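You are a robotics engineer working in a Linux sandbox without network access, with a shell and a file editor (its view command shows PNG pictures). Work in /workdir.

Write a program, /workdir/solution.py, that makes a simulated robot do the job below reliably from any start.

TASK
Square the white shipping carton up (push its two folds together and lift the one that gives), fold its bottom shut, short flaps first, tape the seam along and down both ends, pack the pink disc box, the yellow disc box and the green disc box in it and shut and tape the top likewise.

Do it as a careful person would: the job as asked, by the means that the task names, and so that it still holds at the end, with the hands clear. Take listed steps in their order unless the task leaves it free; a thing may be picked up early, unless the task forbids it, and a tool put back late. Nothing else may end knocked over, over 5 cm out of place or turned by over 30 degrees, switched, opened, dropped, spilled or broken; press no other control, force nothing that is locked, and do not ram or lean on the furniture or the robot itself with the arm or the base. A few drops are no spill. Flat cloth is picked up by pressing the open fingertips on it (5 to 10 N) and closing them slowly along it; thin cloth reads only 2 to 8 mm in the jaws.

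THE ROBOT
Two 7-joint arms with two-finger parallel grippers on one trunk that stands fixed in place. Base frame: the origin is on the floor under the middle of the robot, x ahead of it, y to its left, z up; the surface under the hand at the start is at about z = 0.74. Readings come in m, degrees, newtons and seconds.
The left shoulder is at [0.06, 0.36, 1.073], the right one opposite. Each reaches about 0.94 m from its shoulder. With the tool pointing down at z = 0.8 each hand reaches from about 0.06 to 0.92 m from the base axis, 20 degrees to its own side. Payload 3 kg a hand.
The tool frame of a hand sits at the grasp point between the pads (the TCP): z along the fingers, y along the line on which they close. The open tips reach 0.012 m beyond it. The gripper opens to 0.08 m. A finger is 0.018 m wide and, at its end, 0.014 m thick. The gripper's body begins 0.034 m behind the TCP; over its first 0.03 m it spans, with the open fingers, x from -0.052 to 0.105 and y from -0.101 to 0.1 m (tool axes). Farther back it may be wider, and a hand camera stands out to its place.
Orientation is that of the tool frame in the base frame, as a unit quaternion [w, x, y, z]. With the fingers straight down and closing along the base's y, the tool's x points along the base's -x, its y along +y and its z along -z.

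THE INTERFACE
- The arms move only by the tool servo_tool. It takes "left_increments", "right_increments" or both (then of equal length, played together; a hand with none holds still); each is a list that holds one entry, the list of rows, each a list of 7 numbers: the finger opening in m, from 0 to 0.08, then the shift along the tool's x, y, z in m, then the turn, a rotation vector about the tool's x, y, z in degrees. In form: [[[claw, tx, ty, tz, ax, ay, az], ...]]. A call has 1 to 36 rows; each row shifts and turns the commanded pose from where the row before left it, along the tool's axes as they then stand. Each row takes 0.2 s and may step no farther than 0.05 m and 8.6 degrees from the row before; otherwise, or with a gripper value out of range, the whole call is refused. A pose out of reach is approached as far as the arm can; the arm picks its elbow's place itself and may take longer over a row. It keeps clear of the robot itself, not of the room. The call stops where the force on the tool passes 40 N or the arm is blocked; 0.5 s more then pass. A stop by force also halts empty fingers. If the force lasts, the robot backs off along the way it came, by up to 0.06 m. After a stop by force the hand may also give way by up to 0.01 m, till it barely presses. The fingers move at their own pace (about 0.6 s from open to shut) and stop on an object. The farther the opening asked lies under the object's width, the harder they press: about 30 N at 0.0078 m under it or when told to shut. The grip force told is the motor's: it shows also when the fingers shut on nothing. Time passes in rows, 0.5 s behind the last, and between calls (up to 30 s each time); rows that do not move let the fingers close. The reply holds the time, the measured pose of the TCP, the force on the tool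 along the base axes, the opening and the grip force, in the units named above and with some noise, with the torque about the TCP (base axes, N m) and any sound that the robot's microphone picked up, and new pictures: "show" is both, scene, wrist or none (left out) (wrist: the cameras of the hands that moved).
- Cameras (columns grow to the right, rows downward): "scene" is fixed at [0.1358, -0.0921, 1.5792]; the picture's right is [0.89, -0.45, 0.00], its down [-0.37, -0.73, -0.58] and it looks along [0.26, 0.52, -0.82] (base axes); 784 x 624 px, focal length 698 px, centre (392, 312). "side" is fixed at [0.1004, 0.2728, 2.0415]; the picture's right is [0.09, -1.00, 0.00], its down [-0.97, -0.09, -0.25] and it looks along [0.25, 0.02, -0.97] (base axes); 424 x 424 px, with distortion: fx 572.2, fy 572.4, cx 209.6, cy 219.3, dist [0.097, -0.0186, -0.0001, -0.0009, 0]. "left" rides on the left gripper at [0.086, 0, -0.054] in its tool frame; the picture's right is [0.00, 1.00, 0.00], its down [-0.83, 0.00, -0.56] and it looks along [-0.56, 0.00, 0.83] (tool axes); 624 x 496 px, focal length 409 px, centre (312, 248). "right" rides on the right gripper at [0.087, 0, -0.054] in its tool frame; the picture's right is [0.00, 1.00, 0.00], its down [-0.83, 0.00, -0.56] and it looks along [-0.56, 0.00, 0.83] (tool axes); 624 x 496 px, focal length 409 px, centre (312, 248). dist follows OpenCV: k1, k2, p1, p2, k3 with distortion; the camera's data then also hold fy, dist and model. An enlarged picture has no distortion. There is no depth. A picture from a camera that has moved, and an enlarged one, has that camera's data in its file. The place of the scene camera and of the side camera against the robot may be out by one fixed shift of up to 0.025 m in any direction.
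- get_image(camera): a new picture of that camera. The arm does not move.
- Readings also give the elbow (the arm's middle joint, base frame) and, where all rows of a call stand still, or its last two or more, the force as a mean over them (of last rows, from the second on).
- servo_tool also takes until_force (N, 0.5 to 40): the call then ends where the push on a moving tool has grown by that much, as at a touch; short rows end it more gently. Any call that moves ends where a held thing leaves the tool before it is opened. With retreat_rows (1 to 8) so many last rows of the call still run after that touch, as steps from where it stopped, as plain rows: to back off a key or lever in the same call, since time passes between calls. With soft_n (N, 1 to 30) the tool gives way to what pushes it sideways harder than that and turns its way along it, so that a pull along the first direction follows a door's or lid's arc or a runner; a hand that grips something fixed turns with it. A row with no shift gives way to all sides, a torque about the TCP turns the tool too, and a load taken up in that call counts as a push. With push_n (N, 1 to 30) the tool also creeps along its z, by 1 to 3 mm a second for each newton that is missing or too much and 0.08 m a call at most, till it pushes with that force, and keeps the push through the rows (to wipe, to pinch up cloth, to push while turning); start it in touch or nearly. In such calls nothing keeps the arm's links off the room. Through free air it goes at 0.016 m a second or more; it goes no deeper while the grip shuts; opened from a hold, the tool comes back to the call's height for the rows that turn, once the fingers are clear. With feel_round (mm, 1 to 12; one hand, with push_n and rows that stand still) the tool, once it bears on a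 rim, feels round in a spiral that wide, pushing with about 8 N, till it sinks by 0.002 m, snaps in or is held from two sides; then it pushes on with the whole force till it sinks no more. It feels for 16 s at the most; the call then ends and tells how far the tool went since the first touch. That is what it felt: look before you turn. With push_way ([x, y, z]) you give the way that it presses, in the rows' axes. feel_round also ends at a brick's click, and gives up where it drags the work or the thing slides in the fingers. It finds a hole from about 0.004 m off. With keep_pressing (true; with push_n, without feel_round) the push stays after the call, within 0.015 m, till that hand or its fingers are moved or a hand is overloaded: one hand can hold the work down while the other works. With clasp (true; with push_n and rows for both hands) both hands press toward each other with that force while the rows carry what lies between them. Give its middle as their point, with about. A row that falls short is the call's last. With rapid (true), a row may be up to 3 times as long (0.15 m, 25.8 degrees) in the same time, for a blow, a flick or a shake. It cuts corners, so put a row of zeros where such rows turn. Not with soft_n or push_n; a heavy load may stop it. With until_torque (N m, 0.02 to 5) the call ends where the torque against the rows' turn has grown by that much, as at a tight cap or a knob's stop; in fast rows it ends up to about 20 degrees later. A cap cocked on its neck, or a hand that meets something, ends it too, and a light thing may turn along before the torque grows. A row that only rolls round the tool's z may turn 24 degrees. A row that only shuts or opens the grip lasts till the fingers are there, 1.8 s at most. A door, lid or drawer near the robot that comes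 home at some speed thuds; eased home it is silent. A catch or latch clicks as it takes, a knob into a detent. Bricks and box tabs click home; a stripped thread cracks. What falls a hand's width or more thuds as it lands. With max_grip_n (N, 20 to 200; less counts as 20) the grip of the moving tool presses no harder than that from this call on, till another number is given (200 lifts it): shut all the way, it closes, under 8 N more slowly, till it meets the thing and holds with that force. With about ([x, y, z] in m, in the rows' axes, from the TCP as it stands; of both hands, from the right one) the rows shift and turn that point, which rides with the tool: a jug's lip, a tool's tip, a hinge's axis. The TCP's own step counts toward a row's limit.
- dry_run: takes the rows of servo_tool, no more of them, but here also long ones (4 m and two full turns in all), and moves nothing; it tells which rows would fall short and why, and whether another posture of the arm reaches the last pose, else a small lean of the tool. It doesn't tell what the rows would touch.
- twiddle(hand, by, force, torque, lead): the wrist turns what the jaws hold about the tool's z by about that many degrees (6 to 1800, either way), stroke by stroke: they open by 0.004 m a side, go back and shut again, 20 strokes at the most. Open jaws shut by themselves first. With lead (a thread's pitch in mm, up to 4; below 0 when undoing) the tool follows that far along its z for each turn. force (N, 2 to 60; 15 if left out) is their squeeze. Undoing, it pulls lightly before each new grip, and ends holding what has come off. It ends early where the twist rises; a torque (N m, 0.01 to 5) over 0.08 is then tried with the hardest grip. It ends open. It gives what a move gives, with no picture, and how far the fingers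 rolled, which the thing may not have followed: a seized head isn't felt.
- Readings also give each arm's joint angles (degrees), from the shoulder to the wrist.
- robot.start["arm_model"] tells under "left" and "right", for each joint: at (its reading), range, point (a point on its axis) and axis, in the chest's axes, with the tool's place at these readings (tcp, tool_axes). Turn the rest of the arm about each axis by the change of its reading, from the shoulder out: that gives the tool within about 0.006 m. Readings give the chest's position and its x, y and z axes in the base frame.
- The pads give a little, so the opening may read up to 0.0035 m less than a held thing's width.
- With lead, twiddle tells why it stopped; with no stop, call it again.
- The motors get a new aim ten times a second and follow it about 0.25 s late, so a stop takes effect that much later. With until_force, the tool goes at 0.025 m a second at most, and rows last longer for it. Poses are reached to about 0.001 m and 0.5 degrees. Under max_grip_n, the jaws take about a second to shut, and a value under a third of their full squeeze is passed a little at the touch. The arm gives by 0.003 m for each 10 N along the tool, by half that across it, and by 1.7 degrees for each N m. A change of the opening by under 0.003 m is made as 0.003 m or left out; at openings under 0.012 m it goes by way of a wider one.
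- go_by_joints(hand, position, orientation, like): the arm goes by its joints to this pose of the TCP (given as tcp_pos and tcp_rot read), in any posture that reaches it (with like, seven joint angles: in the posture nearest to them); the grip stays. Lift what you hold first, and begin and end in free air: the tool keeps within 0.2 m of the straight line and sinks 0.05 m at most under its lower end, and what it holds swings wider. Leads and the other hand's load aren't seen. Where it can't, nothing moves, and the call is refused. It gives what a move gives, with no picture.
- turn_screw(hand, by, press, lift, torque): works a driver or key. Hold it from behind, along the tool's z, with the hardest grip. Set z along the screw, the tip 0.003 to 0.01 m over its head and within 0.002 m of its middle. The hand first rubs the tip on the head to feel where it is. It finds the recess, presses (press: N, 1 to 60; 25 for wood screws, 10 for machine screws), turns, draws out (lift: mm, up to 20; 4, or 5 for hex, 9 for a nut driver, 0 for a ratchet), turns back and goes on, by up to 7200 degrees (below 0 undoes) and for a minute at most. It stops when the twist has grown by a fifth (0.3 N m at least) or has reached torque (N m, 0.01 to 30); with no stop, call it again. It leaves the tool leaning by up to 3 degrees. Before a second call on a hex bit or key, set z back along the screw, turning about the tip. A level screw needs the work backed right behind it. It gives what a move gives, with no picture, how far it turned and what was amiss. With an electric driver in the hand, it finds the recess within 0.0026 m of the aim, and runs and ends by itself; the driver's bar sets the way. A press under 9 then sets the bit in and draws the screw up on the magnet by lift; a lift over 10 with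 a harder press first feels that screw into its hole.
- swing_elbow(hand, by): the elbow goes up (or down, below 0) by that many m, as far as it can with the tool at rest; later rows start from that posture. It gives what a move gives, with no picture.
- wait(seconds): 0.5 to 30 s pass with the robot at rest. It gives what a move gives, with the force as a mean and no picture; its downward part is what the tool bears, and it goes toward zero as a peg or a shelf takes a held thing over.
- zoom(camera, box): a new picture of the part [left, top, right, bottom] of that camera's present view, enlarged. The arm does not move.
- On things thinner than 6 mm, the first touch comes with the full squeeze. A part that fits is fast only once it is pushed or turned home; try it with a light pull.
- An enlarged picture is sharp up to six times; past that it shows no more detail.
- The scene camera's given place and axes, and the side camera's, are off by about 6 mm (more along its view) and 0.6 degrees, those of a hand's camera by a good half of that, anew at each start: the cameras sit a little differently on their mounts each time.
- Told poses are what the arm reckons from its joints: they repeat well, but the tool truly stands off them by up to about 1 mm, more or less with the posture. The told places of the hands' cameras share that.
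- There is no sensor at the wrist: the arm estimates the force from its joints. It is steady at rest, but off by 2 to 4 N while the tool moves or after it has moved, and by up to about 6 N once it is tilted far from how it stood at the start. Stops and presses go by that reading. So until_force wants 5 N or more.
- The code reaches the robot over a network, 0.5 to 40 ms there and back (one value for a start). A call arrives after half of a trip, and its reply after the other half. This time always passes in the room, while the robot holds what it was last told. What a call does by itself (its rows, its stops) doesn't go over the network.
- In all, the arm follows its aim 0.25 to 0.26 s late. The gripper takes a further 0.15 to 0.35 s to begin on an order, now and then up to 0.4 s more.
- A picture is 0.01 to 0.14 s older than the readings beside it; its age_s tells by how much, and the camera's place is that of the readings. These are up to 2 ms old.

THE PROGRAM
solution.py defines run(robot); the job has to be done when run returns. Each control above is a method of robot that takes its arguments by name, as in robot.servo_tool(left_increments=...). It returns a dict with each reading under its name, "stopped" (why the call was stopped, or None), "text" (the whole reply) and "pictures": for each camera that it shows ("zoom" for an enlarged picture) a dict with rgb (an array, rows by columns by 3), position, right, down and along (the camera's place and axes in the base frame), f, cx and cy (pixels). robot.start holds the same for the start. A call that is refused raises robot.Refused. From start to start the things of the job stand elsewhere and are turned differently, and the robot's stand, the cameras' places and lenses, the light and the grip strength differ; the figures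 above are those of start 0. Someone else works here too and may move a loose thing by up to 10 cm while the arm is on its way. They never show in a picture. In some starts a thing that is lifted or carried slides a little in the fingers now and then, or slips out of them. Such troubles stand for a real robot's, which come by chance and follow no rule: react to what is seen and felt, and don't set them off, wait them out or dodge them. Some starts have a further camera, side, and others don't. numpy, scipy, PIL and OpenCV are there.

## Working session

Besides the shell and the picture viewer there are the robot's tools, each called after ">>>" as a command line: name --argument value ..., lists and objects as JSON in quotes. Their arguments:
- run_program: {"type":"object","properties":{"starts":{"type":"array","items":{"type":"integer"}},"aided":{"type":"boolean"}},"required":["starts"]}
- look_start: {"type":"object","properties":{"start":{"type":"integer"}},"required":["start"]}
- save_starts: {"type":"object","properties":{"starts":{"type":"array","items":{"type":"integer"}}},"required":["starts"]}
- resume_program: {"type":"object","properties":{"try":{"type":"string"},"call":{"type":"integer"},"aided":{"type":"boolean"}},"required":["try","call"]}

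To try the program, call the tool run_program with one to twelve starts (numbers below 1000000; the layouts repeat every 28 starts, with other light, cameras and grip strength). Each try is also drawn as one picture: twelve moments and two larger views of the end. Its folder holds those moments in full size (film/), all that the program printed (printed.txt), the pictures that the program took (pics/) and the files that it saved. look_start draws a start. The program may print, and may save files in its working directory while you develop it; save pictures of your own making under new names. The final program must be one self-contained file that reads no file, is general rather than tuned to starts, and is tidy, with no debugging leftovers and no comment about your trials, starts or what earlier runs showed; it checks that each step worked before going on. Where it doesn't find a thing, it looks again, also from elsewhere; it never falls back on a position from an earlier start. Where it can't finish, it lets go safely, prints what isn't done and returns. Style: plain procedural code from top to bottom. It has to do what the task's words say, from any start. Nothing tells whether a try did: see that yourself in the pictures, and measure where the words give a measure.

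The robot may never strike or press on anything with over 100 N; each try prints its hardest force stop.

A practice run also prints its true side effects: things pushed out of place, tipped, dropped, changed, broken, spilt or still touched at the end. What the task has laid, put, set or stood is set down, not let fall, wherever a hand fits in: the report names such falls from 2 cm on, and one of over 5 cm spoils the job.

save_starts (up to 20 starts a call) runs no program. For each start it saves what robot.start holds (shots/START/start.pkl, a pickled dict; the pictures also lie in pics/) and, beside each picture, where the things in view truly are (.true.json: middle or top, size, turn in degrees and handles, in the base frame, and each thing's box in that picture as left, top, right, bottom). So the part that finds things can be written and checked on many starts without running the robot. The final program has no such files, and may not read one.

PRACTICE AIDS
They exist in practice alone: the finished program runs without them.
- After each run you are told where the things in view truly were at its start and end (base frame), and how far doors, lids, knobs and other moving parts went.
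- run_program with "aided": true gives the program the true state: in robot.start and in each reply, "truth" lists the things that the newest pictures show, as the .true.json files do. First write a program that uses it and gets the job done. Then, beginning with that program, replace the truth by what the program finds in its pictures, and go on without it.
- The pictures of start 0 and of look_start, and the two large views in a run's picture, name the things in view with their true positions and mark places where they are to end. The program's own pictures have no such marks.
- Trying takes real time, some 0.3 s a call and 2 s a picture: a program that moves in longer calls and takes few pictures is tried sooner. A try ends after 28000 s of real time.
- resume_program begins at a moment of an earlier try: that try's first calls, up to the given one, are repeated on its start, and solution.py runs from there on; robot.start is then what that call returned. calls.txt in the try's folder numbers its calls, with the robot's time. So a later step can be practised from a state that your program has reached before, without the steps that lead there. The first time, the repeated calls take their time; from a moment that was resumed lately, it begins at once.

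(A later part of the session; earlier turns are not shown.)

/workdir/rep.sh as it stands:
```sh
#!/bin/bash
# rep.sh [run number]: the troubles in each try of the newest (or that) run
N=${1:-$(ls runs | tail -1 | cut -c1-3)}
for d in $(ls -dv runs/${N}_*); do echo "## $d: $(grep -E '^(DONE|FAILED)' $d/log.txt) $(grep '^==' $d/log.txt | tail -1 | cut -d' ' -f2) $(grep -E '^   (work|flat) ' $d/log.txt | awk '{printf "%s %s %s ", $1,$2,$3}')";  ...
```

>>> run_program --starts '[146,147,149,150,151,152,153,165,167,176]'

```text
start 146: the program ran to its end; ended at 575 s after 269 calls; force stops 0; side effects: none; picture: runs/130_start146/film.png
truly, at the start (base frame, m): white shipping carton middle [0.515, 0.25, 0.741], turned -8.0 degrees; disc box middle [0.685, 0.446, 0.778], turned -130.0 degrees; white shipping carton inside top [0.509, 0.206, 0.813], turned -8.0 degrees; disc box middle [0.575, 0.428, 0.778], turned -130.0 degrees; disc box middle [0.475, 0.501, 0.778], turned -166.0 degrees; white shipping carton left top flap middle [0.497, 0.336, 0.747], turned to 0.0 degrees (shut 90.0, open 0.0); white shipping carton front top flap middle [0.527, 0.335, 0.742], turned to 0.0 degrees (shut 90.0, open 0.0); white shipping carton left wall middle [0.485, 0.255, 0.747], turned to 2.0 degrees (shut 90.0, open 0.0); white shipping carton left bottom flap middle [0.473, 0.174, 0.747], turned to 0.0 degrees (shut 90.0, open 0.0); white shipping carton front bottom flap middle [0.503, 0.166, 0.741], turned to 0.0 degrees (shut 90.0, open 0.0); white shipping carton back top flap middle [0.666, 0.315, 0.75], turned to 0.0 degrees (shut 90.0, open 0.0); white shipping carton back bottom flap middle [0.641, 0.146, 0.75], turned to 0.0 degrees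 (shut 90.0, open 0.0); red tape gun middle [0.626, -0.116, 0.769], turned 23.0 degrees; white shipping carton back wall middle [0.653, 0.23, 0.75], turned to 178.0 degrees (shut 90.0, open 0.0)
truly, at the end (base frame, m): white shipping carton middle [0.515, 0.206, 0.86], turned -174.0 degrees; disc box middle [0.685, 0.446, 0.778], turned -130.0 degrees; disc box middle [0.575, 0.428, 0.778], turned -130.0 degrees; disc box middle [0.475, 0.501, 0.778], turned -166.0 degrees; white shipping carton front bottom flap middle [0.518, 0.178, 0.932], turned to 52.2 degrees (shut 90.0, open 0.0); white shipping carton back bottom flap middle [0.527, 0.091, 0.932], turned to 52.3 degrees (shut 90.0, open 0.0); white shipping carton right bottom flap middle [0.457, 0.128, 0.909], turned to 87.1 degrees (shut 90.0, open 0.0); white shipping carton right wall middle [0.422, 0.124, 0.86], turned to 89.8 degrees (shut 90.0, open 0.0); white shipping carton back wall middle [0.53, 0.063, 0.86], turned to 90.2 degrees (shut 90.0, open 0.0); white shipping carton left bottom flap middle [0.588, 0.141, 0.909], turned to 87.1 degrees (shut 90.0, open 0.0); white shipping carton left wall middle [0.624, 0.145, 0.86], turned to 89.8 degrees (shut 90.0, open 0.0)
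truly, parts that move: white shipping carton left top flap turns from 90 (shut) to 0 (open) degrees: 0 at the start, 0 to 0 on the way, 0 at the end; white shipping carton front top flap turns from 90 (shut) to 0 (open) degrees: 0 at the start, 0 to 2.3 on the way, 1.3 at the end; white shipping carton left wall turns from 90 (shut) to 0 (open) degrees: 2 at the start, 2 to 131.6 on the way, 89.8 at the end; white shipping carton left bottom flap turns from 90 (shut) to 0 (open) degrees: 0 at the start, 0 to 105.4 on the way, 87.1 at the end; white shipping carton front bottom flap turns from 90 (shut) to 0 (open) degrees: 0 at the start, -1.5 to 90.3 on the way, 52.2 at the end; white shipping carton back top flap turns from 90 (shut) to 0 (open) degrees: 0 at the start, 0 to 2.7 on the way, 1.2 at the end; white shipping carton back bottom flap turns from 90 (shut) to 0 (open) degrees: 0 at the start, -1.5 to 90.3 on the way, 52.3 at the end; white shipping carton back wall turns from 90 (shut) to 0 (open) degrees: 178 at the start, 48.4 to 178 on the way, 90.2 at the end

start 147: the program ran to its end; ended at 1100 s after 449 calls; force stops 0; side effects: none; picture: runs/130_start147/film.png
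truly, at the start (base frame, m): disc box middle [0.455, 0.417, 0.778], turned -142.0 degrees; white shipping carton inside top [0.475, 0.218, 0.813], turned -111.0 degrees; disc box middle [0.604, 0.479, 0.778], turned 47.0 degrees; disc box middle [0.446, 0.505, 0.778], turned 14.0 degrees; white shipping carton back bottom flap middle [0.386, 0.102, 0.75], turned to 0.0 degrees (shut 90.0, open 0.0); white shipping carton back wall middle [0.466, 0.072, 0.75], turned to 178.0 degrees (shut 90.0, open 0.0); white shipping carton right bottom flap middle [0.379, 0.073, 0.744], turned to -0.0 degrees (shut 90.0, open 0.0); white shipping carton right wall middle [0.455, 0.043, 0.744], turned to 2.0 degrees (shut 90.0, open 0.0); white shipping carton back top flap middle [0.546, 0.041, 0.75], turned to 0.0 degrees (shut 90.0, open 0.0); white shipping carton right top flap middle [0.532, 0.014, 0.744], turned to -0.0 degrees (shut 90.0, open 0.0); white shipping carton front bottom flap middle [0.437, 0.233, 0.741], turned to 0.0 degrees (shut 90.0, open 0.0); white shipping carton left bottom flap middle [0.451, 0.26, 0.747], turned to 0.0 degrees (shut 90.0, open 0.0); white shipping carton left wall middle [0.527, 0.23, 0.747], turned to 2.0 degrees (shut 90.0, open 0.0); white shipping carton front top flap middle [0.596, 0.171, 0.741], turned to 0.0 degrees (shut 90.0, open 0.0); white shipping carton left top flap middle [0.604, 0.201, 0.747], turned to 0.0 degrees (shut 90.0, open 0.0); red tape gun middle [0.605, -0.166, 0.769], turned -4.0 degrees
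truly, at the end (base frame, m): white shipping carton middle [0.505, 0.138, 0.791], turned 1.0 degrees; disc box middle [0.556, 0.095, 0.784], turned 1.0 degrees; white shipping carton inside top [0.506, 0.066, 0.747], turned 1.0 degrees; disc box middle [0.456, 0.093, 0.784], turned 0.0 degrees; white shipping carton back top flap middle [0.507, 0.03, 0.841], turned to 90.1 degrees (shut 90.0, open 0.0); white shipping carton left top flap middle [0.44, 0.065, 0.838], turned to 90.0 degrees (shut 90.0, open 0.0); white shipping carton front top flap middle [0.505, 0.102, 0.841], turned to 90.3 degrees (shut 90.0, open 0.0); white shipping carton back wall middle [0.507, -0.005, 0.791], turned to 90.2 degrees (shut 90.0, open 0.0); white shipping carton right top flap middle [0.572, 0.067, 0.838], turned to 90.0 degrees (shut 90.0, open 0.0); white shipping carton left wall middle [0.404, 0.065, 0.791], turned to 89.8 degrees (shut 90.0, open 0.0)
truly, parts that move: white shipping carton back bottom flap turns from 90 (shut) to 0 (open) degrees: 0 at the start, -1.7 to 90.3 on the way, 90 at the end; white shipping carton back wall turns from 90 (shut) to 0 (open) degrees: 178 at the start, 48.5 to 178 on the way, 90.2 at the end; white shipping carton right bottom flap turns from 90 (shut) to 0 (open) degrees: -0 at the start, -0 to 107.2 on the way, 89.7 at the end; white shipping carton right wall turns from 90 (shut) to 0 (open) degrees: 2 at the start, 2 to 131.5 on the way, 89.8 at the end; white shipping carton back top flap turns from 90 (shut) to 0 (open) degrees: 0 at the start, -107.8 to 90.3 on the way, 90.1 at the end; white shipping carton right top flap turns from 90 (shut) to 0 (open) degrees: -0 at the start, -0 to 101.8 on the way, 90 at the end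; white shipping carton front bottom flap turns from 90 (shut) to 0 (open) degrees: 0 at the start, -1.5 to 90.3 on the way, 90 at the end; white shipping carton left bottom flap turns from 90 (shut) to 0 (open) degrees: 0 at the start, 0 to 107.7 on the way, 89.7 at the end

start 149: the program ran to its end; ended at 1411 s after 597 calls; force stops 1, the hardest at 52 N; side effects: none; picture: runs/130_start149/film.png
truly, at the start (base frame, m): disc box middle [0.487, 0.357, 0.778], turned 166.0 degrees; white shipping carton inside top [0.646, 0.227, 0.813], turned -149.0 degrees; disc box middle [0.608, 0.516, 0.778], turned -154.0 degrees; disc box middle [0.692, 0.418, 0.778], turned 119.0 degrees; white shipping carton right top flap middle [0.566, 0.031, 0.744], turned to -0.0 degrees (shut 90.0, open 0.0); white shipping carton back top flap middle [0.594, 0.044, 0.75], turned to 0.0 degrees (shut 90.0, open 0.0); red tape gun middle [0.611, -0.092, 0.769], turned 2.0 degrees; white shipping carton right wall middle [0.524, 0.101, 0.744], turned to 2.0 degrees (shut 90.0, open 0.0); white shipping carton back wall middle [0.549, 0.117, 0.75], turned to 178.0 degrees (shut 90.0, open 0.0); white shipping carton right bottom flap middle [0.481, 0.171, 0.744], turned to -0.0 degrees (shut 90.0, open 0.0); white shipping carton back bottom flap middle [0.505, 0.189, 0.75], turned to 0.0 degrees (shut 90.0, open 0.0); white shipping carton front top flap middle [0.713, 0.116, 0.741], turned to 0.0 degrees (shut 90.0, open 0.0); white shipping carton left top flap middle [0.737, 0.135, 0.747], turned to 0.0 degrees (shut 90.0, open 0.0); white shipping carton front bottom flap middle [0.624, 0.262, 0.741], turned to 0.0 degrees (shut 90.0, open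 0.0); white shipping carton left wall middle [0.695, 0.205, 0.747], turned to 2.0 degrees (shut 90.0, open 0.0); white shipping carton left bottom flap middle [0.652, 0.275, 0.747], turned to 0.0 degrees (shut 90.0, open 0.0)
truly, at the end (base frame, m): white shipping carton middle [0.542, 0.188, 0.791], turned 7.0 degrees; disc box middle [0.596, 0.149, 0.784], turned -173.0 degrees; white shipping carton inside top [0.551, 0.117, 0.747], turned 7.0 degrees; disc box middle [0.601, 0.096, 0.784], turned -173.0 degrees; disc box middle [0.505, 0.137, 0.784], turned 7.0 degrees; white shipping carton left top flap middle [0.485, 0.109, 0.838], turned to 89.9 degrees (shut 90.0, open 0.0); white shipping carton back top flap middle [0.555, 0.081, 0.841], turned to 90.1 degrees (shut 90.0, open 0.0); white shipping carton front top flap middle [0.546, 0.152, 0.841], turned to 90.3 degrees (shut 90.0, open 0.0); white shipping carton left wall middle [0.45, 0.104, 0.791], turned to 89.8 degrees (shut 90.0, open 0.0)
truly, parts that move: white shipping carton right top flap turns from 90 (shut) to 0 (open) degrees: -0 at the start, -0 to 97.7 on the way, 89.9 at the end; white shipping carton back top flap turns from 90 (shut) to 0 (open) degrees: 0 at the start, -106.8 to 90.3 on the way, 90.1 at the end; white shipping carton right wall turns from 90 (shut) to 0 (open) degrees: 2 at the start, 2 to 130.1 on the way, 89.8 at the end; white shipping carton back wall turns from 90 (shut) to 0 (open) degrees: 178 at the start, 49.9 to 178 on the way, 90.2 at the end; white shipping carton right bottom flap turns from 90 (shut) to 0 (open) degrees: -0 at the start, -0 to 108.3 on the way, 89.7 at the end; white shipping carton back bottom flap turns from 90 (shut) to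 0 (open) degrees: 0 at the start, -1.8 to 90.3 on the way, 90 at the end; white shipping carton front top flap turns from 90 (shut) to 0 (open) degrees: 0 at the start, -106.6 to 90.3 on the way, 90.3 at the end; white shipping carton left top flap turns from 90 (shut) to 0 (open) degrees: 0 at the start, 0 to 101.9 on the way, 89.9 at the end

start 150: the program ran to its end; ended at 1113 s after 451 calls; force stops 0; side effects: none; picture: runs/130_start150/film.png
truly, at the start (base frame, m): white shipping carton middle [0.729, 0.163, 0.741], turned -108.0 degrees; disc box middle [0.528, 0.449, 0.778], turned -24.0 degrees; white shipping carton inside top [0.686, 0.176, 0.813], turned -108.0 degrees; disc box middle [0.52, 0.247, 0.778], turned -56.0 degrees; disc box middle [0.635, 0.448, 0.778], turned -62.0 degrees; red tape gun middle [0.616, -0.162, 0.769], turned 17.0 degrees; white shipping carton back wall middle [0.686, 0.03, 0.75], turned to 178.0 degrees (shut 90.0, open 0.0); white shipping carton right wall middle [0.677, 0.001, 0.744], turned to 2.0 degrees (shut 90.0, open 0.0); white shipping carton right bottom flap middle [0.599, 0.026, 0.744], turned to -0.0 degrees (shut 90.0, open 0.0); white shipping carton back bottom flap middle [0.605, 0.055, 0.75], turned to 0.0 degrees (shut 90.0, open 0.0); white shipping carton right top flap middle [0.755, -0.024, 0.744], turned to -0.0 degrees (shut 90.0, open 0.0); white shipping carton back top flap middle [0.768, 0.004, 0.75], turned to 0.0 degrees (shut 90.0, open 0.0); white shipping carton front bottom flap middle [0.647, 0.189, 0.741], turned to 0.0 degrees (shut 90.0, open 0.0); white shipping carton left wall middle [0.738, 0.192, 0.747], turned to 2.0 degrees (shut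 90.0, open 0.0); white shipping carton left bottom flap middle [0.659, 0.216, 0.747], turned to 0.0 degrees (shut 90.0, open 0.0); white shipping carton front top flap middle [0.81, 0.137, 0.741], turned to 0.0 degrees (shut 90.0, open 0.0)
truly, at the end (base frame, m): white shipping carton middle [0.573, 0.168, 0.791], turned 3.0 degrees; disc box middle [0.622, 0.128, 0.784], turned 3.0 degrees; white shipping carton inside top [0.577, 0.096, 0.747], turned 3.0 degrees; disc box middle [0.628, 0.074, 0.784], turned 3.0 degrees; disc box middle [0.532, 0.121, 0.784], turned 4.0 degrees; white shipping carton back top flap middle [0.579, 0.06, 0.841], turned to 90.1 degrees (shut 90.0, open 0.0); white shipping carton left top flap middle [0.511, 0.093, 0.838], turned to 90.0 degrees (shut 90.0, open 0.0); white shipping carton front top flap middle [0.575, 0.132, 0.841], turned to 90.3 degrees (shut 90.0, open 0.0); white shipping carton back wall middle [0.581, 0.025, 0.791], turned to 90.2 degrees (shut 90.0, open 0.0); white shipping carton right top flap middle [0.643, 0.1, 0.838], turned to 90.0 degrees (shut 90.0, open 0.0); white shipping carton left wall middle [0.476, 0.091, 0.791], turned to 89.8 degrees (shut 90.0, open 0.0)
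truly, parts that move: white shipping carton back wall turns from 90 (shut) to 0 (open) degrees: 178 at the start, 49.3 to 178 on the way, 90.2 at the end; white shipping carton right wall turns from 90 (shut) to 0 (open) degrees: 2 at the start, 2 to 130.7 on the way, 89.8 at the end; white shipping carton right bottom flap turns from 90 (shut) to 0 (open) degrees: -0 at the start, -0 to 106.8 on the way, 89.7 at the end; white shipping carton back bottom flap turns from 90 (shut) to 0 (open) degrees: 0 at the start, -1.5 to 90.3 on the way, 90 at the end; white shipping carton right top flap turns from 90 (shut) to 0 (open) degrees: -0 at the start, -0 to 101.8 on the way, 90 at the end; white shipping carton back top flap turns from 90 (shut) to 0 (open) degrees: 0 at the start, -107.3 to 90.3 on the way, 90.1 at the end; white shipping carton front bottom flap turns from 90 (shut) to 0 (open) degrees: 0 at the start, -1.5 to 90.3 on the way, 90 at the end; white shipping carton left wall turns from 90 (shut) to 0 (open) degrees: 2 at the start, 2 to 130.7 on the way, 89.8 at the end

start 151: the program ran to its end; ended at 1188 s after 497 calls; force stops 0; side effects: none; picture: runs/130_start151/film.png
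truly, at the start (base frame, m): disc box middle [0.403, 0.439, 0.778], turned 133.0 degrees; white shipping carton inside top [0.593, 0.224, 0.813], turned -129.0 degrees; disc box middle [0.47, 0.312, 0.778], turned 47.0 degrees; disc box middle [0.679, 0.365, 0.778], turned 43.0 degrees; white shipping carton right wall middle [0.521, 0.063, 0.744], turned to 2.0 degrees (shut 90.0, open 0.0); white shipping carton back wall middle [0.54, 0.087, 0.75], turned to 178.0 degrees (shut 90.0, open 0.0); red tape gun middle [0.523, -0.144, 0.769], turned 17.0 degrees; white shipping carton right top flap middle [0.586, 0.012, 0.744], turned to -0.0 degrees (shut 90.0, open 0.0); white shipping carton right bottom flap middle [0.457, 0.114, 0.744], turned to -0.0 degrees (shut 90.0, open 0.0); white shipping carton back top flap middle [0.607, 0.033, 0.75], turned to 0.0 degrees (shut 90.0, open 0.0); white shipping carton back bottom flap middle [0.473, 0.14, 0.75], turned to 0.0 degrees (shut 90.0, open 0.0); white shipping carton front top flap middle [0.694, 0.143, 0.741], turned to 0.0 degrees (shut 90.0, open 0.0); white shipping carton front bottom flap middle [0.561, 0.249, 0.741], turned to 0.0 degrees (shut 90.0, open 0.0); white shipping carton left wall middle [0.646, 0.22, 0.747], turned to 2.0 degrees (shut 90.0, open 0.0); white shipping carton left top flap middle [0.71, 0.168, 0.747], turned to 0.0 degrees (shut 90.0, open 0.0); white shipping carton left bottom flap middle [0.582, 0.271, 0.747], turned to 0.0 degrees (shut 90.0, open 0.0)
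truly, at the end (base frame, m): white shipping carton middle [0.546, 0.184, 0.791], turned -1.0 degrees; disc box middle [0.591, 0.138, 0.784], turned 178.0 degrees; white shipping carton inside top [0.545, 0.113, 0.747], turned -1.0 degrees; disc box middle [0.588, 0.086, 0.784], turned 179.0 degrees; disc box middle [0.496, 0.143, 0.784], turned 180.0 degrees; white shipping carton back top flap middle [0.544, 0.077, 0.841], turned to 90.1 degrees (shut 90.0, open 0.0); white shipping carton left top flap middle [0.479, 0.114, 0.838], turned to 90.0 degrees (shut 90.0, open 0.0); white shipping carton front top flap middle [0.545, 0.149, 0.841], turned to 90.3 degrees (shut 90.0, open 0.0); white shipping carton back wall middle [0.543, 0.041, 0.791], turned to 90.2 degrees (shut 90.0, open 0.0); white shipping carton right top flap middle [0.611, 0.111, 0.838], turned to 90.0 degrees (shut 90.0, open 0.0)
truly, parts that move: white shipping carton right wall turns from 90 (shut) to 0 (open) degrees: 2 at the start, 2 to 130.6 on the way, 89.8 at the end; white shipping carton back wall turns from 90 (shut) to 0 (open) degrees: 178 at the start, 49.4 to 178 on the way, 90.2 at the end; white shipping carton right top flap turns from 90 (shut) to 0 (open) degrees: -0 at the start, -0 to 101.8 on the way, 90 at the end; white shipping carton right bottom flap turns from 90 (shut) to 0 (open) degrees: -0 at the start, -0 to 107.3 on the way, 89.7 at the end; white shipping carton back top flap turns from 90 (shut) to 0 (open) degrees: 0 at the start, -105.3 to 90.3 on the way, 90.1 at the end; white shipping carton back bottom flap turns from 90 (shut) to 0 (open) degrees: 0 at the start, -1.8 to 90.3 on the way, 90 at the end; white shipping carton front top flap turns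 from 90 (shut) to 0 (open) degrees: 0 at the start, -108.8 to 90.3 on the way, 90.3 at the end; white shipping carton front bottom flap turns from 90 (shut) to 0 (open) degrees: 0 at the start, -1.5 to 90.3 on the way, 90 at the end

start 152: the program ran to its end; ended at 1092 s after 450 calls; force stops 0; side effects: none; picture: runs/130_start152/film.png
truly, at the start (base frame, m): white shipping carton middle [0.705, 0.191, 0.741], turned -87.0 degrees; disc box middle [0.534, 0.45, 0.778], turned 178.0 degrees; white shipping carton inside top [0.66, 0.188, 0.813], turned -87.0 degrees; disc box middle [0.732, 0.378, 0.778], turned -105.0 degrees; disc box middle [0.643, 0.363, 0.778], turned -45.0 degrees; white shipping carton back bottom flap middle [0.628, 0.046, 0.75], turned to 0.0 degrees (shut 90.0, open 0.0); white shipping carton right bottom flap middle [0.633, 0.016, 0.744], turned to -0.0 degrees (shut 90.0, open 0.0); red tape gun middle [0.63, -0.136, 0.769], turned 5.0 degrees; white shipping carton front bottom flap middle [0.619, 0.185, 0.741], turned to 0.0 degrees (shut 90.0, open 0.0); white shipping carton back wall middle [0.713, 0.051, 0.75], turned to 178.0 degrees (shut 90.0, open 0.0); white shipping carton left bottom flap middle [0.621, 0.216, 0.747], turned to 0.0 degrees (shut 90.0, open 0.0); white shipping carton right wall middle [0.715, 0.021, 0.744], turned to 2.0 degrees (shut 90.0, open 0.0); white shipping carton left wall middle [0.703, 0.221, 0.747], turned to 2.0 degrees (shut 90.0, open 0.0)
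truly, at the end (base frame, m): white shipping carton middle [0.556, 0.166, 0.791], turned 0.0 degrees; disc box middle [0.606, 0.123, 0.784], turned -180.0 degrees; white shipping carton inside top [0.556, 0.094, 0.747], turned 0.0 degrees; disc box middle [0.61, 0.068, 0.784], turned 1.0 degrees; disc box middle [0.503, 0.121, 0.784], turned -180.0 degrees; white shipping carton back top flap middle [0.557, 0.058, 0.841], turned to 90.1 degrees (shut 90.0, open 0.0); white shipping carton left top flap middle [0.49, 0.094, 0.838], turned to 90.0 degrees (shut 90.0, open 0.0); white shipping carton front top flap middle [0.556, 0.13, 0.841], turned to 90.3 degrees (shut 90.0, open 0.0); white shipping carton back wall middle [0.557, 0.023, 0.791], turned to 90.1 degrees (shut 90.0, open 0.0); white shipping carton right top flap middle [0.623, 0.095, 0.838], turned to 90.0 degrees (shut 90.0, open 0.0)
truly, parts that move: white shipping carton back bottom flap turns from 90 (shut) to 0 (open) degrees: 0 at the start, -1.8 to 90.3 on the way, 90 at the end; white shipping carton right bottom flap turns from 90 (shut) to 0 (open) degrees: -0 at the start, -0 to 106.4 on the way, 89.7 at the end; white shipping carton front bottom flap turns from 90 (shut) to 0 (open) degrees: 0 at the start, -1.5 to 90.3 on the way, 90 at the end; white shipping carton back wall turns from 90 (shut) to 0 (open) degrees: 178 at the start, 48.8 to 178 on the way, 90.1 at the end; white shipping carton left bottom flap turns from 90 (shut) to 0 (open) degrees: 0 at the start, 0 to 107.4 on the way, 89.7 at the end; white shipping carton right wall turns from 90 (shut) to 0 (open) degrees: 2 at the start, 2 to 131.2 on the way, 89.9 at the end; white shipping carton left wall turns from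 90 (shut) to 0 (open) degrees: 2 at the start, 2 to 131.2 on the way, 89.9 at the end; white shipping carton back top flap turns from 90 (shut) to 0 (open) degrees: 0 at the start, -107.9 to 90.3 on the way, 90.1 at the end

start 153: the program ran to its end; ended at 1314 s after 575 calls; force stops 0; side effects: none; picture: runs/130_start153/film.png
truly, at the start (base frame, m): white shipping carton middle [0.517, 0.187, 0.741], turned -95.0 degrees; disc box middle [0.562, 0.36, 0.778], turned 152.0 degrees; white shipping carton inside top [0.472, 0.19, 0.813], turned -95.0 degrees; disc box middle [0.51, 0.474, 0.778], turned 35.0 degrees; disc box middle [0.72, 0.268, 0.778], turned -90.0 degrees; white shipping carton back top flap middle [0.59, 0.04, 0.75], turned to 0.0 degrees (shut 90.0, open 0.0); white shipping carton right top flap middle [0.584, 0.01, 0.744], turned to -0.0 degrees (shut 90.0, open 0.0); white shipping carton back wall middle [0.505, 0.047, 0.75], turned to 178.0 degrees (shut 90.0, open 0.0); white shipping carton right wall middle [0.502, 0.017, 0.744], turned to 2.0 degrees (shut 90.0, open 0.0); white shipping carton front top flap middle [0.602, 0.179, 0.741], turned to 0.0 degrees (shut 90.0, open 0.0); leaflet middle [0.905, 0.131, 0.873], turned -94.0 degrees; white shipping carton left top flap middle [0.601, 0.21, 0.747], turned to 0.0 degrees (shut 90.0, open 0.0); red tape gun middle [0.566, -0.215, 0.769], turned -8.0 degrees; white shipping carton left wall middle [0.519, 0.217, 0.747], turned to 2.0 degrees (shut 90.0, open 0.0); white shipping carton back bottom flap middle [0.42, 0.054, 0.75], turned to 0.0 degrees (shut 90.0, open 0.0); white shipping carton right bottom flap middle [0.421, 0.024, 0.744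], turned to -0.0 degrees (shut 90.0, open 0.0)
truly, at the end (base frame, m): white shipping carton middle [0.522, 0.136, 0.791], turned 3.0 degrees; disc box middle [0.57, 0.094, 0.784], turned -177.0 degrees; white shipping carton inside top [0.525, 0.065, 0.747], turned 3.0 degrees; disc box middle [0.475, 0.087, 0.784], turned -178.0 degrees; white shipping carton left top flap middle [0.459, 0.062, 0.838], turned to 90.0 degrees (shut 90.0, open 0.0); white shipping carton back top flap middle [0.527, 0.029, 0.841], turned to 90.1 degrees (shut 90.0, open 0.0); white shipping carton front top flap middle [0.523, 0.101, 0.841], turned to 90.3 degrees (shut 90.0, open 0.0); white shipping carton right top flap middle [0.591, 0.068, 0.838], turned to 90.0 degrees (shut 90.0, open 0.0); white shipping carton back wall middle [0.529, -0.007, 0.791], turned to 90.2 degrees (shut 90.0, open 0.0); white shipping carton left wall middle [0.424, 0.06, 0.791], turned to 89.8 degrees (shut 90.0, open 0.0)
truly, parts that move: white shipping carton back top flap turns from 90 (shut) to 0 (open) degrees: 0 at the start, -107.4 to 90.3 on the way, 90.1 at the end; white shipping carton right top flap turns from 90 (shut) to 0 (open) degrees: -0 at the start, -0 to 101.6 on the way, 90 at the end; white shipping carton back wall turns from 90 (shut) to 0 (open) degrees: 178 at the start, 49 to 178 on the way, 90.2 at the end; white shipping carton right wall turns from 90 (shut) to 0 (open) degrees: 2 at the start, 2 to 131 on the way, 89.8 at the end; white shipping carton front top flap turns from 90 (shut) to 0 (open) degrees: 0 at the start, -106.2 to 90.3 on the way, 90.3 at the end; white shipping carton left top flap turns from 90 (shut) to 0 (open) degrees: 0 at the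 start, 0 to 101.2 on the way, 90 at the end; white shipping carton left wall turns from 90 (shut) to 0 (open) degrees: 2 at the start, 2 to 131 on the way, 89.8 at the end; white shipping carton back bottom flap turns from 90 (shut) to 0 (open) degrees: 0 at the start, -1.7 to 90.3 on the way, 90 at the end

start 165: the program ran to its end; ended at 1236 s after 487 calls; force stops 0; side effects: none; picture: runs/130_start165/film.png
truly, at the start (base frame, m): white shipping carton middle [0.755, -0.305, 0.741], turned -120.0 degrees; disc box middle [0.811, -0.024, 0.778], turned 73.0 degrees; white shipping carton inside top [0.717, -0.282, 0.813], turned -120.0 degrees; disc box middle [0.766, -0.11, 0.778], turned 147.0 degrees; disc box middle [0.906, -0.153, 0.778], turned -31.0 degrees; white shipping carton left bottom flap middle [0.7, -0.238, 0.747], turned to 0.0 degrees (shut 90.0, open 0.0); white shipping carton back bottom flap middle [0.611, -0.383, 0.75], turned to 0.0 degrees (shut 90.0, open 0.0); white shipping carton right bottom flap middle [0.599, -0.411, 0.744], turned to -0.0 degrees (shut 90.0, open 0.0); white shipping carton front bottom flap middle [0.681, -0.262, 0.741], turned to 0.0 degrees (shut 90.0, open 0.0); white shipping carton left wall middle [0.77, -0.279, 0.747], turned to 2.0 degrees (shut 90.0, open 0.0)
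truly, at the end (base frame, m): white shipping carton middle [0.638, -0.221, 0.791], turned -8.0 degrees; disc box middle [0.68, -0.274, 0.784], turned -8.0 degrees; white shipping carton inside top [0.628, -0.292, 0.747], turned -8.0 degrees; disc box middle [0.675, -0.33, 0.784], turned -9.0 degrees; disc box middle [0.589, -0.258, 0.784], turned 172.0 degrees; white shipping carton front top flap middle [0.633, -0.256, 0.841], turned to 90.3 degrees (shut 90.0, open 0.0); white shipping carton left top flap middle [0.566, -0.282, 0.838], turned to 89.9 degrees (shut 90.0, open 0.0); white shipping carton back top flap middle [0.63, -0.329, 0.841], turned to 90.1 degrees (shut 90.0, open 0.0); white shipping carton back wall middle [0.625, -0.364, 0.791], turned to 92.8 degrees (shut 90.0, open 0.0); white shipping carton right top flap middle [0.697, -0.303, 0.838], turned to 89.9 degrees (shut 90.0, open 0.0); white shipping carton left wall middle [0.531, -0.279, 0.791], turned to 87.2 degrees (shut 90.0, open 0.0)
truly, parts that move: white shipping carton left bottom flap turns from 90 (shut) to 0 (open) degrees: 0 at the start, 0 to 112.9 on the way, 89.7 at the end; white shipping carton back bottom flap turns from 90 (shut) to 0 (open) degrees: 0 at the start, -1.8 to 90.3 on the way, 90 at the end; white shipping carton right bottom flap turns from 90 (shut) to 0 (open) degrees: -0 at the start, -0 to 105.8 on the way, 89.7 at the end; white shipping carton front bottom flap turns from 90 (shut) to 0 (open) degrees: 0 at the start, -1.5 to 90.3 on the way, 90 at the end; white shipping carton left wall turns from 90 (shut) to 0 (open) degrees: 2 at the start, 2 to 131.3 on the way, 87.2 at the end; white shipping carton left top flap turns from 90 (shut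) to 0 (open) degrees: 0 at the start, 0 to 101.6 on the way, 89.9 at the end; white shipping carton front top flap turns from 90 (shut) to 0 (open) degrees: 0 at the start, -109.2 to 90.3 on the way, 90.3 at the end; white shipping carton back wall turns from 90 (shut) to 0 (open) degrees: 178 at the start, 48.7 to 178 on the way, 92.8 at the end

start 167: the program ran to its end; ended at 1027 s after 417 calls; force stops 0; side effects: none; picture: runs/130_start167/film.png
truly, at the start (base frame, m): white shipping carton middle [0.529, 0.355, 0.741], turned -101.0 degrees; disc box middle [0.355, 0.47, 0.778], turned -9.0 degrees; white shipping carton inside top [0.485, 0.364, 0.813], turned -101.0 degrees; disc box middle [0.326, 0.401, 0.778], turned -27.0 degrees; disc box middle [0.486, 0.531, 0.778], turned -111.0 degrees; white shipping carton left bottom flap middle [0.454, 0.401, 0.747], turned to 0.0 degrees (shut 90.0, open 0.0); white shipping carton front bottom flap middle [0.445, 0.372, 0.741], turned to 0.0 degrees (shut 90.0, open 0.0); white shipping carton right top flap middle [0.575, 0.173, 0.744], turned to -0.0 degrees (shut 90.0, open 0.0); white shipping carton back top flap middle [0.585, 0.201, 0.75], turned to 0.0 degrees (shut 90.0, open 0.0); red tape gun middle [0.557, -0.179, 0.769], turned 3.0 degrees; white shipping carton right wall middle [0.495, 0.189, 0.744], turned to 2.0 degrees (shut 90.0, open 0.0); white shipping carton back wall middle [0.501, 0.218, 0.75], turned to 178.0 degrees (shut 90.0, open 0.0); white shipping carton left wall middle [0.535, 0.385, 0.747], turned to 2.0 degrees (shut 90.0, open 0.0); leaflet middle [0.785, 0.239, 0.873], turned -93.0 degrees; white shipping carton back bottom flap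 middle [0.417, 0.235, 0.75], turned to 0.0 degrees (shut 90.0, open 0.0); white shipping carton right bottom flap middle [0.414, 0.205, 0.744], turned to -0.0 degrees (shut 90.0, open 0.0)
truly, at the end (base frame, m): white shipping carton middle [0.5, 0.183, 0.791], turned -1.0 degrees; disc box middle [0.544, 0.138, 0.784], turned 179.0 degrees; white shipping carton inside top [0.499, 0.112, 0.747], turned -1.0 degrees; disc box middle [0.546, 0.084, 0.784], turned 179.0 degrees; disc box middle [0.454, 0.139, 0.784], turned 0.0 degrees; white shipping carton back top flap middle [0.498, 0.075, 0.841], turned to 90.1 degrees (shut 90.0, open 0.0); white shipping carton left top flap middle [0.433, 0.113, 0.838], turned to 90.0 degrees (shut 90.0, open 0.0); white shipping carton front top flap middle [0.499, 0.148, 0.841], turned to 90.3 degrees (shut 90.0, open 0.0); white shipping carton back wall middle [0.497, 0.04, 0.791], turned to 90.2 degrees (shut 90.0, open 0.0); white shipping carton right top flap middle [0.565, 0.11, 0.838], turned to 90.0 degrees (shut 90.0, open 0.0)
truly, parts that move: white shipping carton left bottom flap turns from 90 (shut) to 0 (open) degrees: 0 at the start, 0 to 108.1 on the way, 89.7 at the end; white shipping carton front bottom flap turns from 90 (shut) to 0 (open) degrees: 0 at the start, -1.5 to 90.3 on the way, 90 at the end; white shipping carton right top flap turns from 90 (shut) to 0 (open) degrees: -0 at the start, -0 to 100.9 on the way, 90 at the end; white shipping carton back top flap turns from 90 (shut) to 0 (open) degrees: 0 at the start, -106.1 to 90.3 on the way, 90.1 at the end; white shipping carton right wall turns from 90 (shut) to 0 (open) degrees: 2 at the start, 2 to 131.3 on the way, 89.8 at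 the end; white shipping carton back wall turns from 90 (shut) to 0 (open) degrees: 178 at the start, 48.7 to 178 on the way, 90.2 at the end; white shipping carton left wall turns from 90 (shut) to 0 (open) degrees: 2 at the start, 2 to 131.3 on the way, 89.8 at the end; white shipping carton back bottom flap turns from 90 (shut) to 0 (open) degrees: 0 at the start, -1.8 to 90.3 on the way, 90 at the end

start 176: the program ran to its end; ended at 1391 s after 544 calls; force stops 0; side effects: none; picture: runs/130_start176/film.png
truly, at the start (base frame, m): white shipping carton middle [0.673, -0.295, 0.741], turned -132.0 degrees; disc box middle [0.757, -0.081, 0.778], turned 158.0 degrees; white shipping carton inside top [0.64, -0.265, 0.813], turned -132.0 degrees; disc box middle [0.874, -0.2, 0.778], turned 93.0 degrees; disc box middle [0.912, -0.094, 0.778], turned -53.0 degrees; white shipping carton back bottom flap middle [0.516, -0.342, 0.75], turned to 0.0 degrees (shut 90.0, open 0.0); white shipping carton right bottom flap middle [0.499, -0.366, 0.744], turned to -0.0 degrees (shut 90.0, open 0.0); white shipping carton back wall middle [0.58, -0.399, 0.75], turned to 178.0 degrees (shut 90.0, open 0.0); white shipping carton right wall middle [0.559, -0.422, 0.744], turned to 2.0 degrees (shut 90.0, open 0.0); white shipping carton front bottom flap middle [0.61, -0.238, 0.741], turned to 0.0 degrees (shut 90.0, open 0.0); white shipping carton left bottom flap middle [0.633, -0.218, 0.747], turned to 0.0 degrees (shut 90.0, open 0.0); white shipping carton back top flap middle [0.643, -0.456, 0.75], turned to 0.0 degrees (shut 90.0, open 0.0); white shipping carton left wall middle [0.694, -0.273, 0.747], turned to 2.0 degrees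 (shut 90.0, open 0.0); white shipping carton right top flap middle [0.62, -0.476, 0.744], turned to -0.0 degrees (shut 90.0, open 0.0); white shipping carton front top flap middle [0.737, -0.353, 0.741], turned to 0.0 degrees (shut 90.0, open 0.0); white shipping carton left top flap middle [0.754, -0.328, 0.747], turned to 0.0 degrees (shut 90.0, open 0.0)
truly, at the end (base frame, m): white shipping carton middle [0.645, -0.189, 0.791], turned -13.0 degrees; disc box middle [0.686, -0.244, 0.784], turned -13.0 degrees; white shipping carton inside top [0.63, -0.259, 0.747], turned -13.0 degrees; disc box middle [0.674, -0.295, 0.784], turned 167.0 degrees; disc box middle [0.594, -0.225, 0.784], turned -13.0 degrees; white shipping carton front top flap middle [0.637, -0.223, 0.841], turned to 90.3 degrees (shut 90.0, open 0.0); white shipping carton left top flap middle [0.568, -0.243, 0.838], turned to 90.0 degrees (shut 90.0, open 0.0); white shipping carton back top flap middle [0.628, -0.295, 0.841], turned to 90.1 degrees (shut 90.0, open 0.0); white shipping carton right top flap middle [0.697, -0.275, 0.838], turned to 90.0 degrees (shut 90.0, open 0.0); white shipping carton left wall middle [0.533, -0.237, 0.791], turned to 87.3 degrees (shut 90.0, open 0.0)
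truly, parts that move: white shipping carton back bottom flap turns from 90 (shut) to 0 (open) degrees: 0 at the start, -1.9 to 90.3 on the way, 90 at the end; white shipping carton right bottom flap turns from 90 (shut) to 0 (open) degrees: -0 at the start, -0 to 106.8 on the way, 89.7 at the end; white shipping carton back wall turns from 90 (shut) to 0 (open) degrees: 178 at the start, 48.5 to 178 on the way, 92.7 at the end; white shipping carton right wall turns from 90 (shut) to 0 (open) degrees: 2 at the start, 2 to 131.5 on the way, 87.3 at the end; white shipping carton front bottom flap turns from 90 (shut) to 0 (open) degrees: 0 at the start, -1.5 to 90.3 on the way, 90 at the end; white shipping carton left bottom flap turns from 90 (shut) to 0 (open) degrees: 0 at the start, 0 to 109.4 on the way, 89.7 at the end; white shipping carton back top flap turns from 90 (shut) to 0 (open) degrees: 0 at the start, -110.1 to 90.3 on the way, 90.1 at the end; white shipping carton left wall turns from 90 (shut) to 0 (open) degrees: 2 at the start, 2 to 131.5 on the way, 87.3 at the end
```

```bash
cd /workdir && ./rep.sh 130 170 14
```

```text
## runs/130_start146: FAILED tape the bottom 6 work 521,132,0 0.2+0.3 flat 446,78,0 1.5+1.6 
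     !! t=377.3 heard: thud
     !! t=377.3 stopped in row 1 (right hand): the held thing left the tool
SNAG tape the bottom: a move was stopped: stopped in row 1 (right hand): the held thing left the tool
[snag] t=377.3 | L p=449,126,926 e=2,-1,6 F=-1,0,4 q=7,-2,24,146,2,36,36 | R p=589,1,1121 e=0,0,0 F=-5,0,2 g=0.0 q=-9,21,27,114,98,86,34
SNAG It has not worked to tape the bottom.
SNAG tape the bottom: the tape gun is not found.
[snag] t=419.9 | L p=323,413,1282 e=-1,0,0 F=0,-1,0 q=4,-54,-12,132,0,96,-59 | R p=505,-163,1096 e=1,-1,0 F=-1,1,0 q=-9,-10,31,123,8,71,18
[snag] t=452.8 | L p=324,414,1282 e=0,1,0 F=0,1,-1 q=-4,-52,-8,132,3,95,-64 | R p=505,-162,1095 e=0,1,0 F=-1,1,0 q=-12,-10,33,123,8,71,18
[snag] t=485.7 | L p=324,412,1283 e=0,-1,1 F=1,0,0 q=-13,-52,-4,132,8,96,-69 | R p=504,-162,1095 e=0,0,0 F=-1,1,0 q=-11,-10,33,123,8,71,18
[snag] t=520.3 | L p=323,413,1283 e=-1,0,1 F=1,0,1 q=-23,-51,2,131,12,98,-75 | R p=505,-162,1096 e=0,0,1 F=0,1,-1 q=-13,-10,34,123,8,71,18
[snag] t=554.5 | L p=324,413,1281 e=0,0,-1 F=3,1,0 q=-34,-52,7,132,17,99,-82 | R p=504,-162,1095 e=0,0,0 F=0,0,0 q=-14,-10,35,123,8,71,17
## runs/130_start147: DONE t=1100 17 work 510,77,0 0.3+0.3 flat 480,107,10 1.2+0.9 
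     ?? t=595.3 left drift from 19,3,6,139,24,34,-85 to -10,15,28,143,22,20,-93 not 14,14,6,142,35,23,-102
   shift green 447,503,14 447,463,14 askew -90
     !! felt 448,504,828
## runs/130_start149: DONE t=1411 17 work 521,132,0 0.2+0.3 flat 536,198,5 3.1+2.3 
   shift pink 487,357,-14 507,517,61 askew 0
   shift yellow 608,515,26 608,515,71 askew 30
     !! t=824.0 heard: thud
     !! t=824.0 stopped in row 9 (left hand): the held thing left the tool
SNAG pack the green box: a move was stopped: stopped in row 9 (left hand): the held thing left the tool
[snag] t=824.0 | L p=572,275,1094 e=0,0,0 F=2,0,0 g=0.0 q=-7,-6,16,122,2,64,-121 | R p=324,-149,1281 e=0,0,-1 F=-1,1,0 q=11,-46,15,129,17,87,-33
SNAG It has not worked to pack the green box.
   shift fallen green 656,350,96 656,410,96 askew 0
     ?? t=932.2 left drift from 41,46,-39,121,160,24,49 to 96,36,-100,135,88,25,119 not -25,-8,22,143,15,0,169
     !! t=932.2 left hand : row 23 (row 23: joint 7 at its end (1 is at the shoulder); short by 0.01
   shift: right fallen green 656,409,95 656,409,436
     !! t=1164.9 heard: thud
     !! t=1170.2 stopped in row 24 (right hand):  52 N 
SNAG tape the top: a move was stopped: stopped in row 24 (right hand):  52 N 
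## runs/130_start150: DONE t=1113 17 work 589,101,0 0.7+0.4 flat 526,134,5 2.4+1.4 
   shift yellow 520,248,124 460,408,64 askew 0
   shift pink 529,450,157 569,390,142 askew -15
## runs/130_start151: DONE t=1188 17 work 542,118,0 0.2+0.2 flat 650,238,0 3.1+1.0 
   shift green 679,364,43 819,484,88 askew 0
     !! t=677.8 stopped in row 6 (left hand): the held thing left the tool
SNAG pack the pink box: a move was stopped: stopped in row 6 (left hand): the held thing left the tool
[snag] t=677.8 | L p=412,429,891 e=0,0,0 F=1,1,2 g=0.0 q=-80,-40,80,159,59,48,81 | R p=346,-164,1283 e=1,0,1 F=-1,0,1 q=19,-43,8,128,11,85,-30
SNAG It has not worked to pack the pink box.
   shift yellow 471,311,47 471,331,77 askew 30
## runs/130_start152: DONE t=1092 17 work 552,100,0 0.2+0.1 flat 525,148,10 1.9+1.0 
   shift pink 534,449,178 534,409,178 askew -90
     !! felt 536,449,828
## runs/130_start153: DONE t=1314 17 work 524,81,0 0.3+0.2 flat 485,72,5 0.9+0.9 
     !! t=334.3 stopped in row 5 (right hand): the held thing left the tool
SNAG tape the bottom: a move was stopped: stopped in row 5 (right hand): the held thing left the tool
[snag] t=334.3 | L p=450,78,926 e=1,-1,6 F=-3,0,6 q=16,2,20,140,-1,37,41 | R p=535,-226,852 e=0,0,0 F=0,0,0 g=0.0 q=10,17,4,131,5,44,19
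SNAG It has not worked to tape the bottom.
     !! t=685.1 heard: thud
     !! t=685.1 stopped in row 9 (left hand): the held thing left the tool
SNAG pack the pink box: a move was stopped: stopped in row 9 (left hand): the held thing left the tool
[snag] t=685.1 | L p=550,364,940 e=0,0,0 F=-2,-1,0 g=0.0 q=-8,2,7,138,0,40,-28 | R p=326,-200,1281 e=-1,0,-1 F=1,1,1 q=19,-49,5,132,10,88,-32
SNAG It has not worked to pack the pink box.
   shift yellow 510,472,34 510,472,64 askew 29
     !! t=813.1 heard: thud
     !! t=813.1 stopped in row 7 (left hand): the held thing left the tool
SNAG pack the yellow box: a move was stopped: stopped in row 7 (left hand): the held thing left the tool
[snag] t=813.1 | L p=534,217,1095 e=0,0,0 F=-1,0,0 g=0.0 q=6,-10,10,126,2,64,39 | R p=327,-199,1282 e=0,0,0 F=1,1,1 q=20,-49,4,132,9,88,-32
## runs/130_start165: DONE t=1236 17 work 627,-295,-6 7.5+1.7 flat 637,-352,15 1.0+2.6 
   shift green 905,-152,149 845,-172,149 askew 0
     !! t=253.9 right hand : row 3 (row 3: joint 1 at its end (1 is at the shoulder); short by 0.008
     !! t=584.5 right hand : row 2 (row 2: the arm is stretched; short by 0.038 m and 0.0 degrees)
     !! t=621.2 right hand : row 5 (row 5: joint 1 at its end (1 is at the shoulder); short by 0.025
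     ?? t=666.0 right drift from 10,-25,-20,123,-5,78,-56 to 16,47,28,46,-15,93,56 not 28,44,2,48,3,92,50
   shift pink 810,-24,72 790,-24,57 askew 0
     ?? t=723.1 right drift from -5,47,46,61,-26,70,-24 to 4,48,50,56,-29,92,63 not 11,43,34,57,-17,90,58
   shift yellow 766,-109,147 766,-89,192 askew 29
## runs/130_start167: DONE t=1027 17 work 493,114,0 0.3+0.7 flat 481,108,5 0.9+1.1 
   shift: way made for right
## runs/130_start176: DONE t=1391 17 work 627,-269,-12 8.0+1.7 flat 627,-320,-5 2.0+3.0 
   shift yellow 873,-200,93 853,-340,63 askew -15
   shift green 912,-95,127 832,-195,127 askew -90
     ?? t=407.5 left drift from 38,43,-6,74,56,60,-100 to 24,57,26,66,28,46,-87 not 42,54,-4,64,56,55,-97
   shift pink 756,-80,158 756,-80,202 askew 44
   shift pink 735,-91,12 735,-71,42 askew 30
   shift green 827,-194,127 827,-254,142 askew 15
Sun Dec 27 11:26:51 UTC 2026
```

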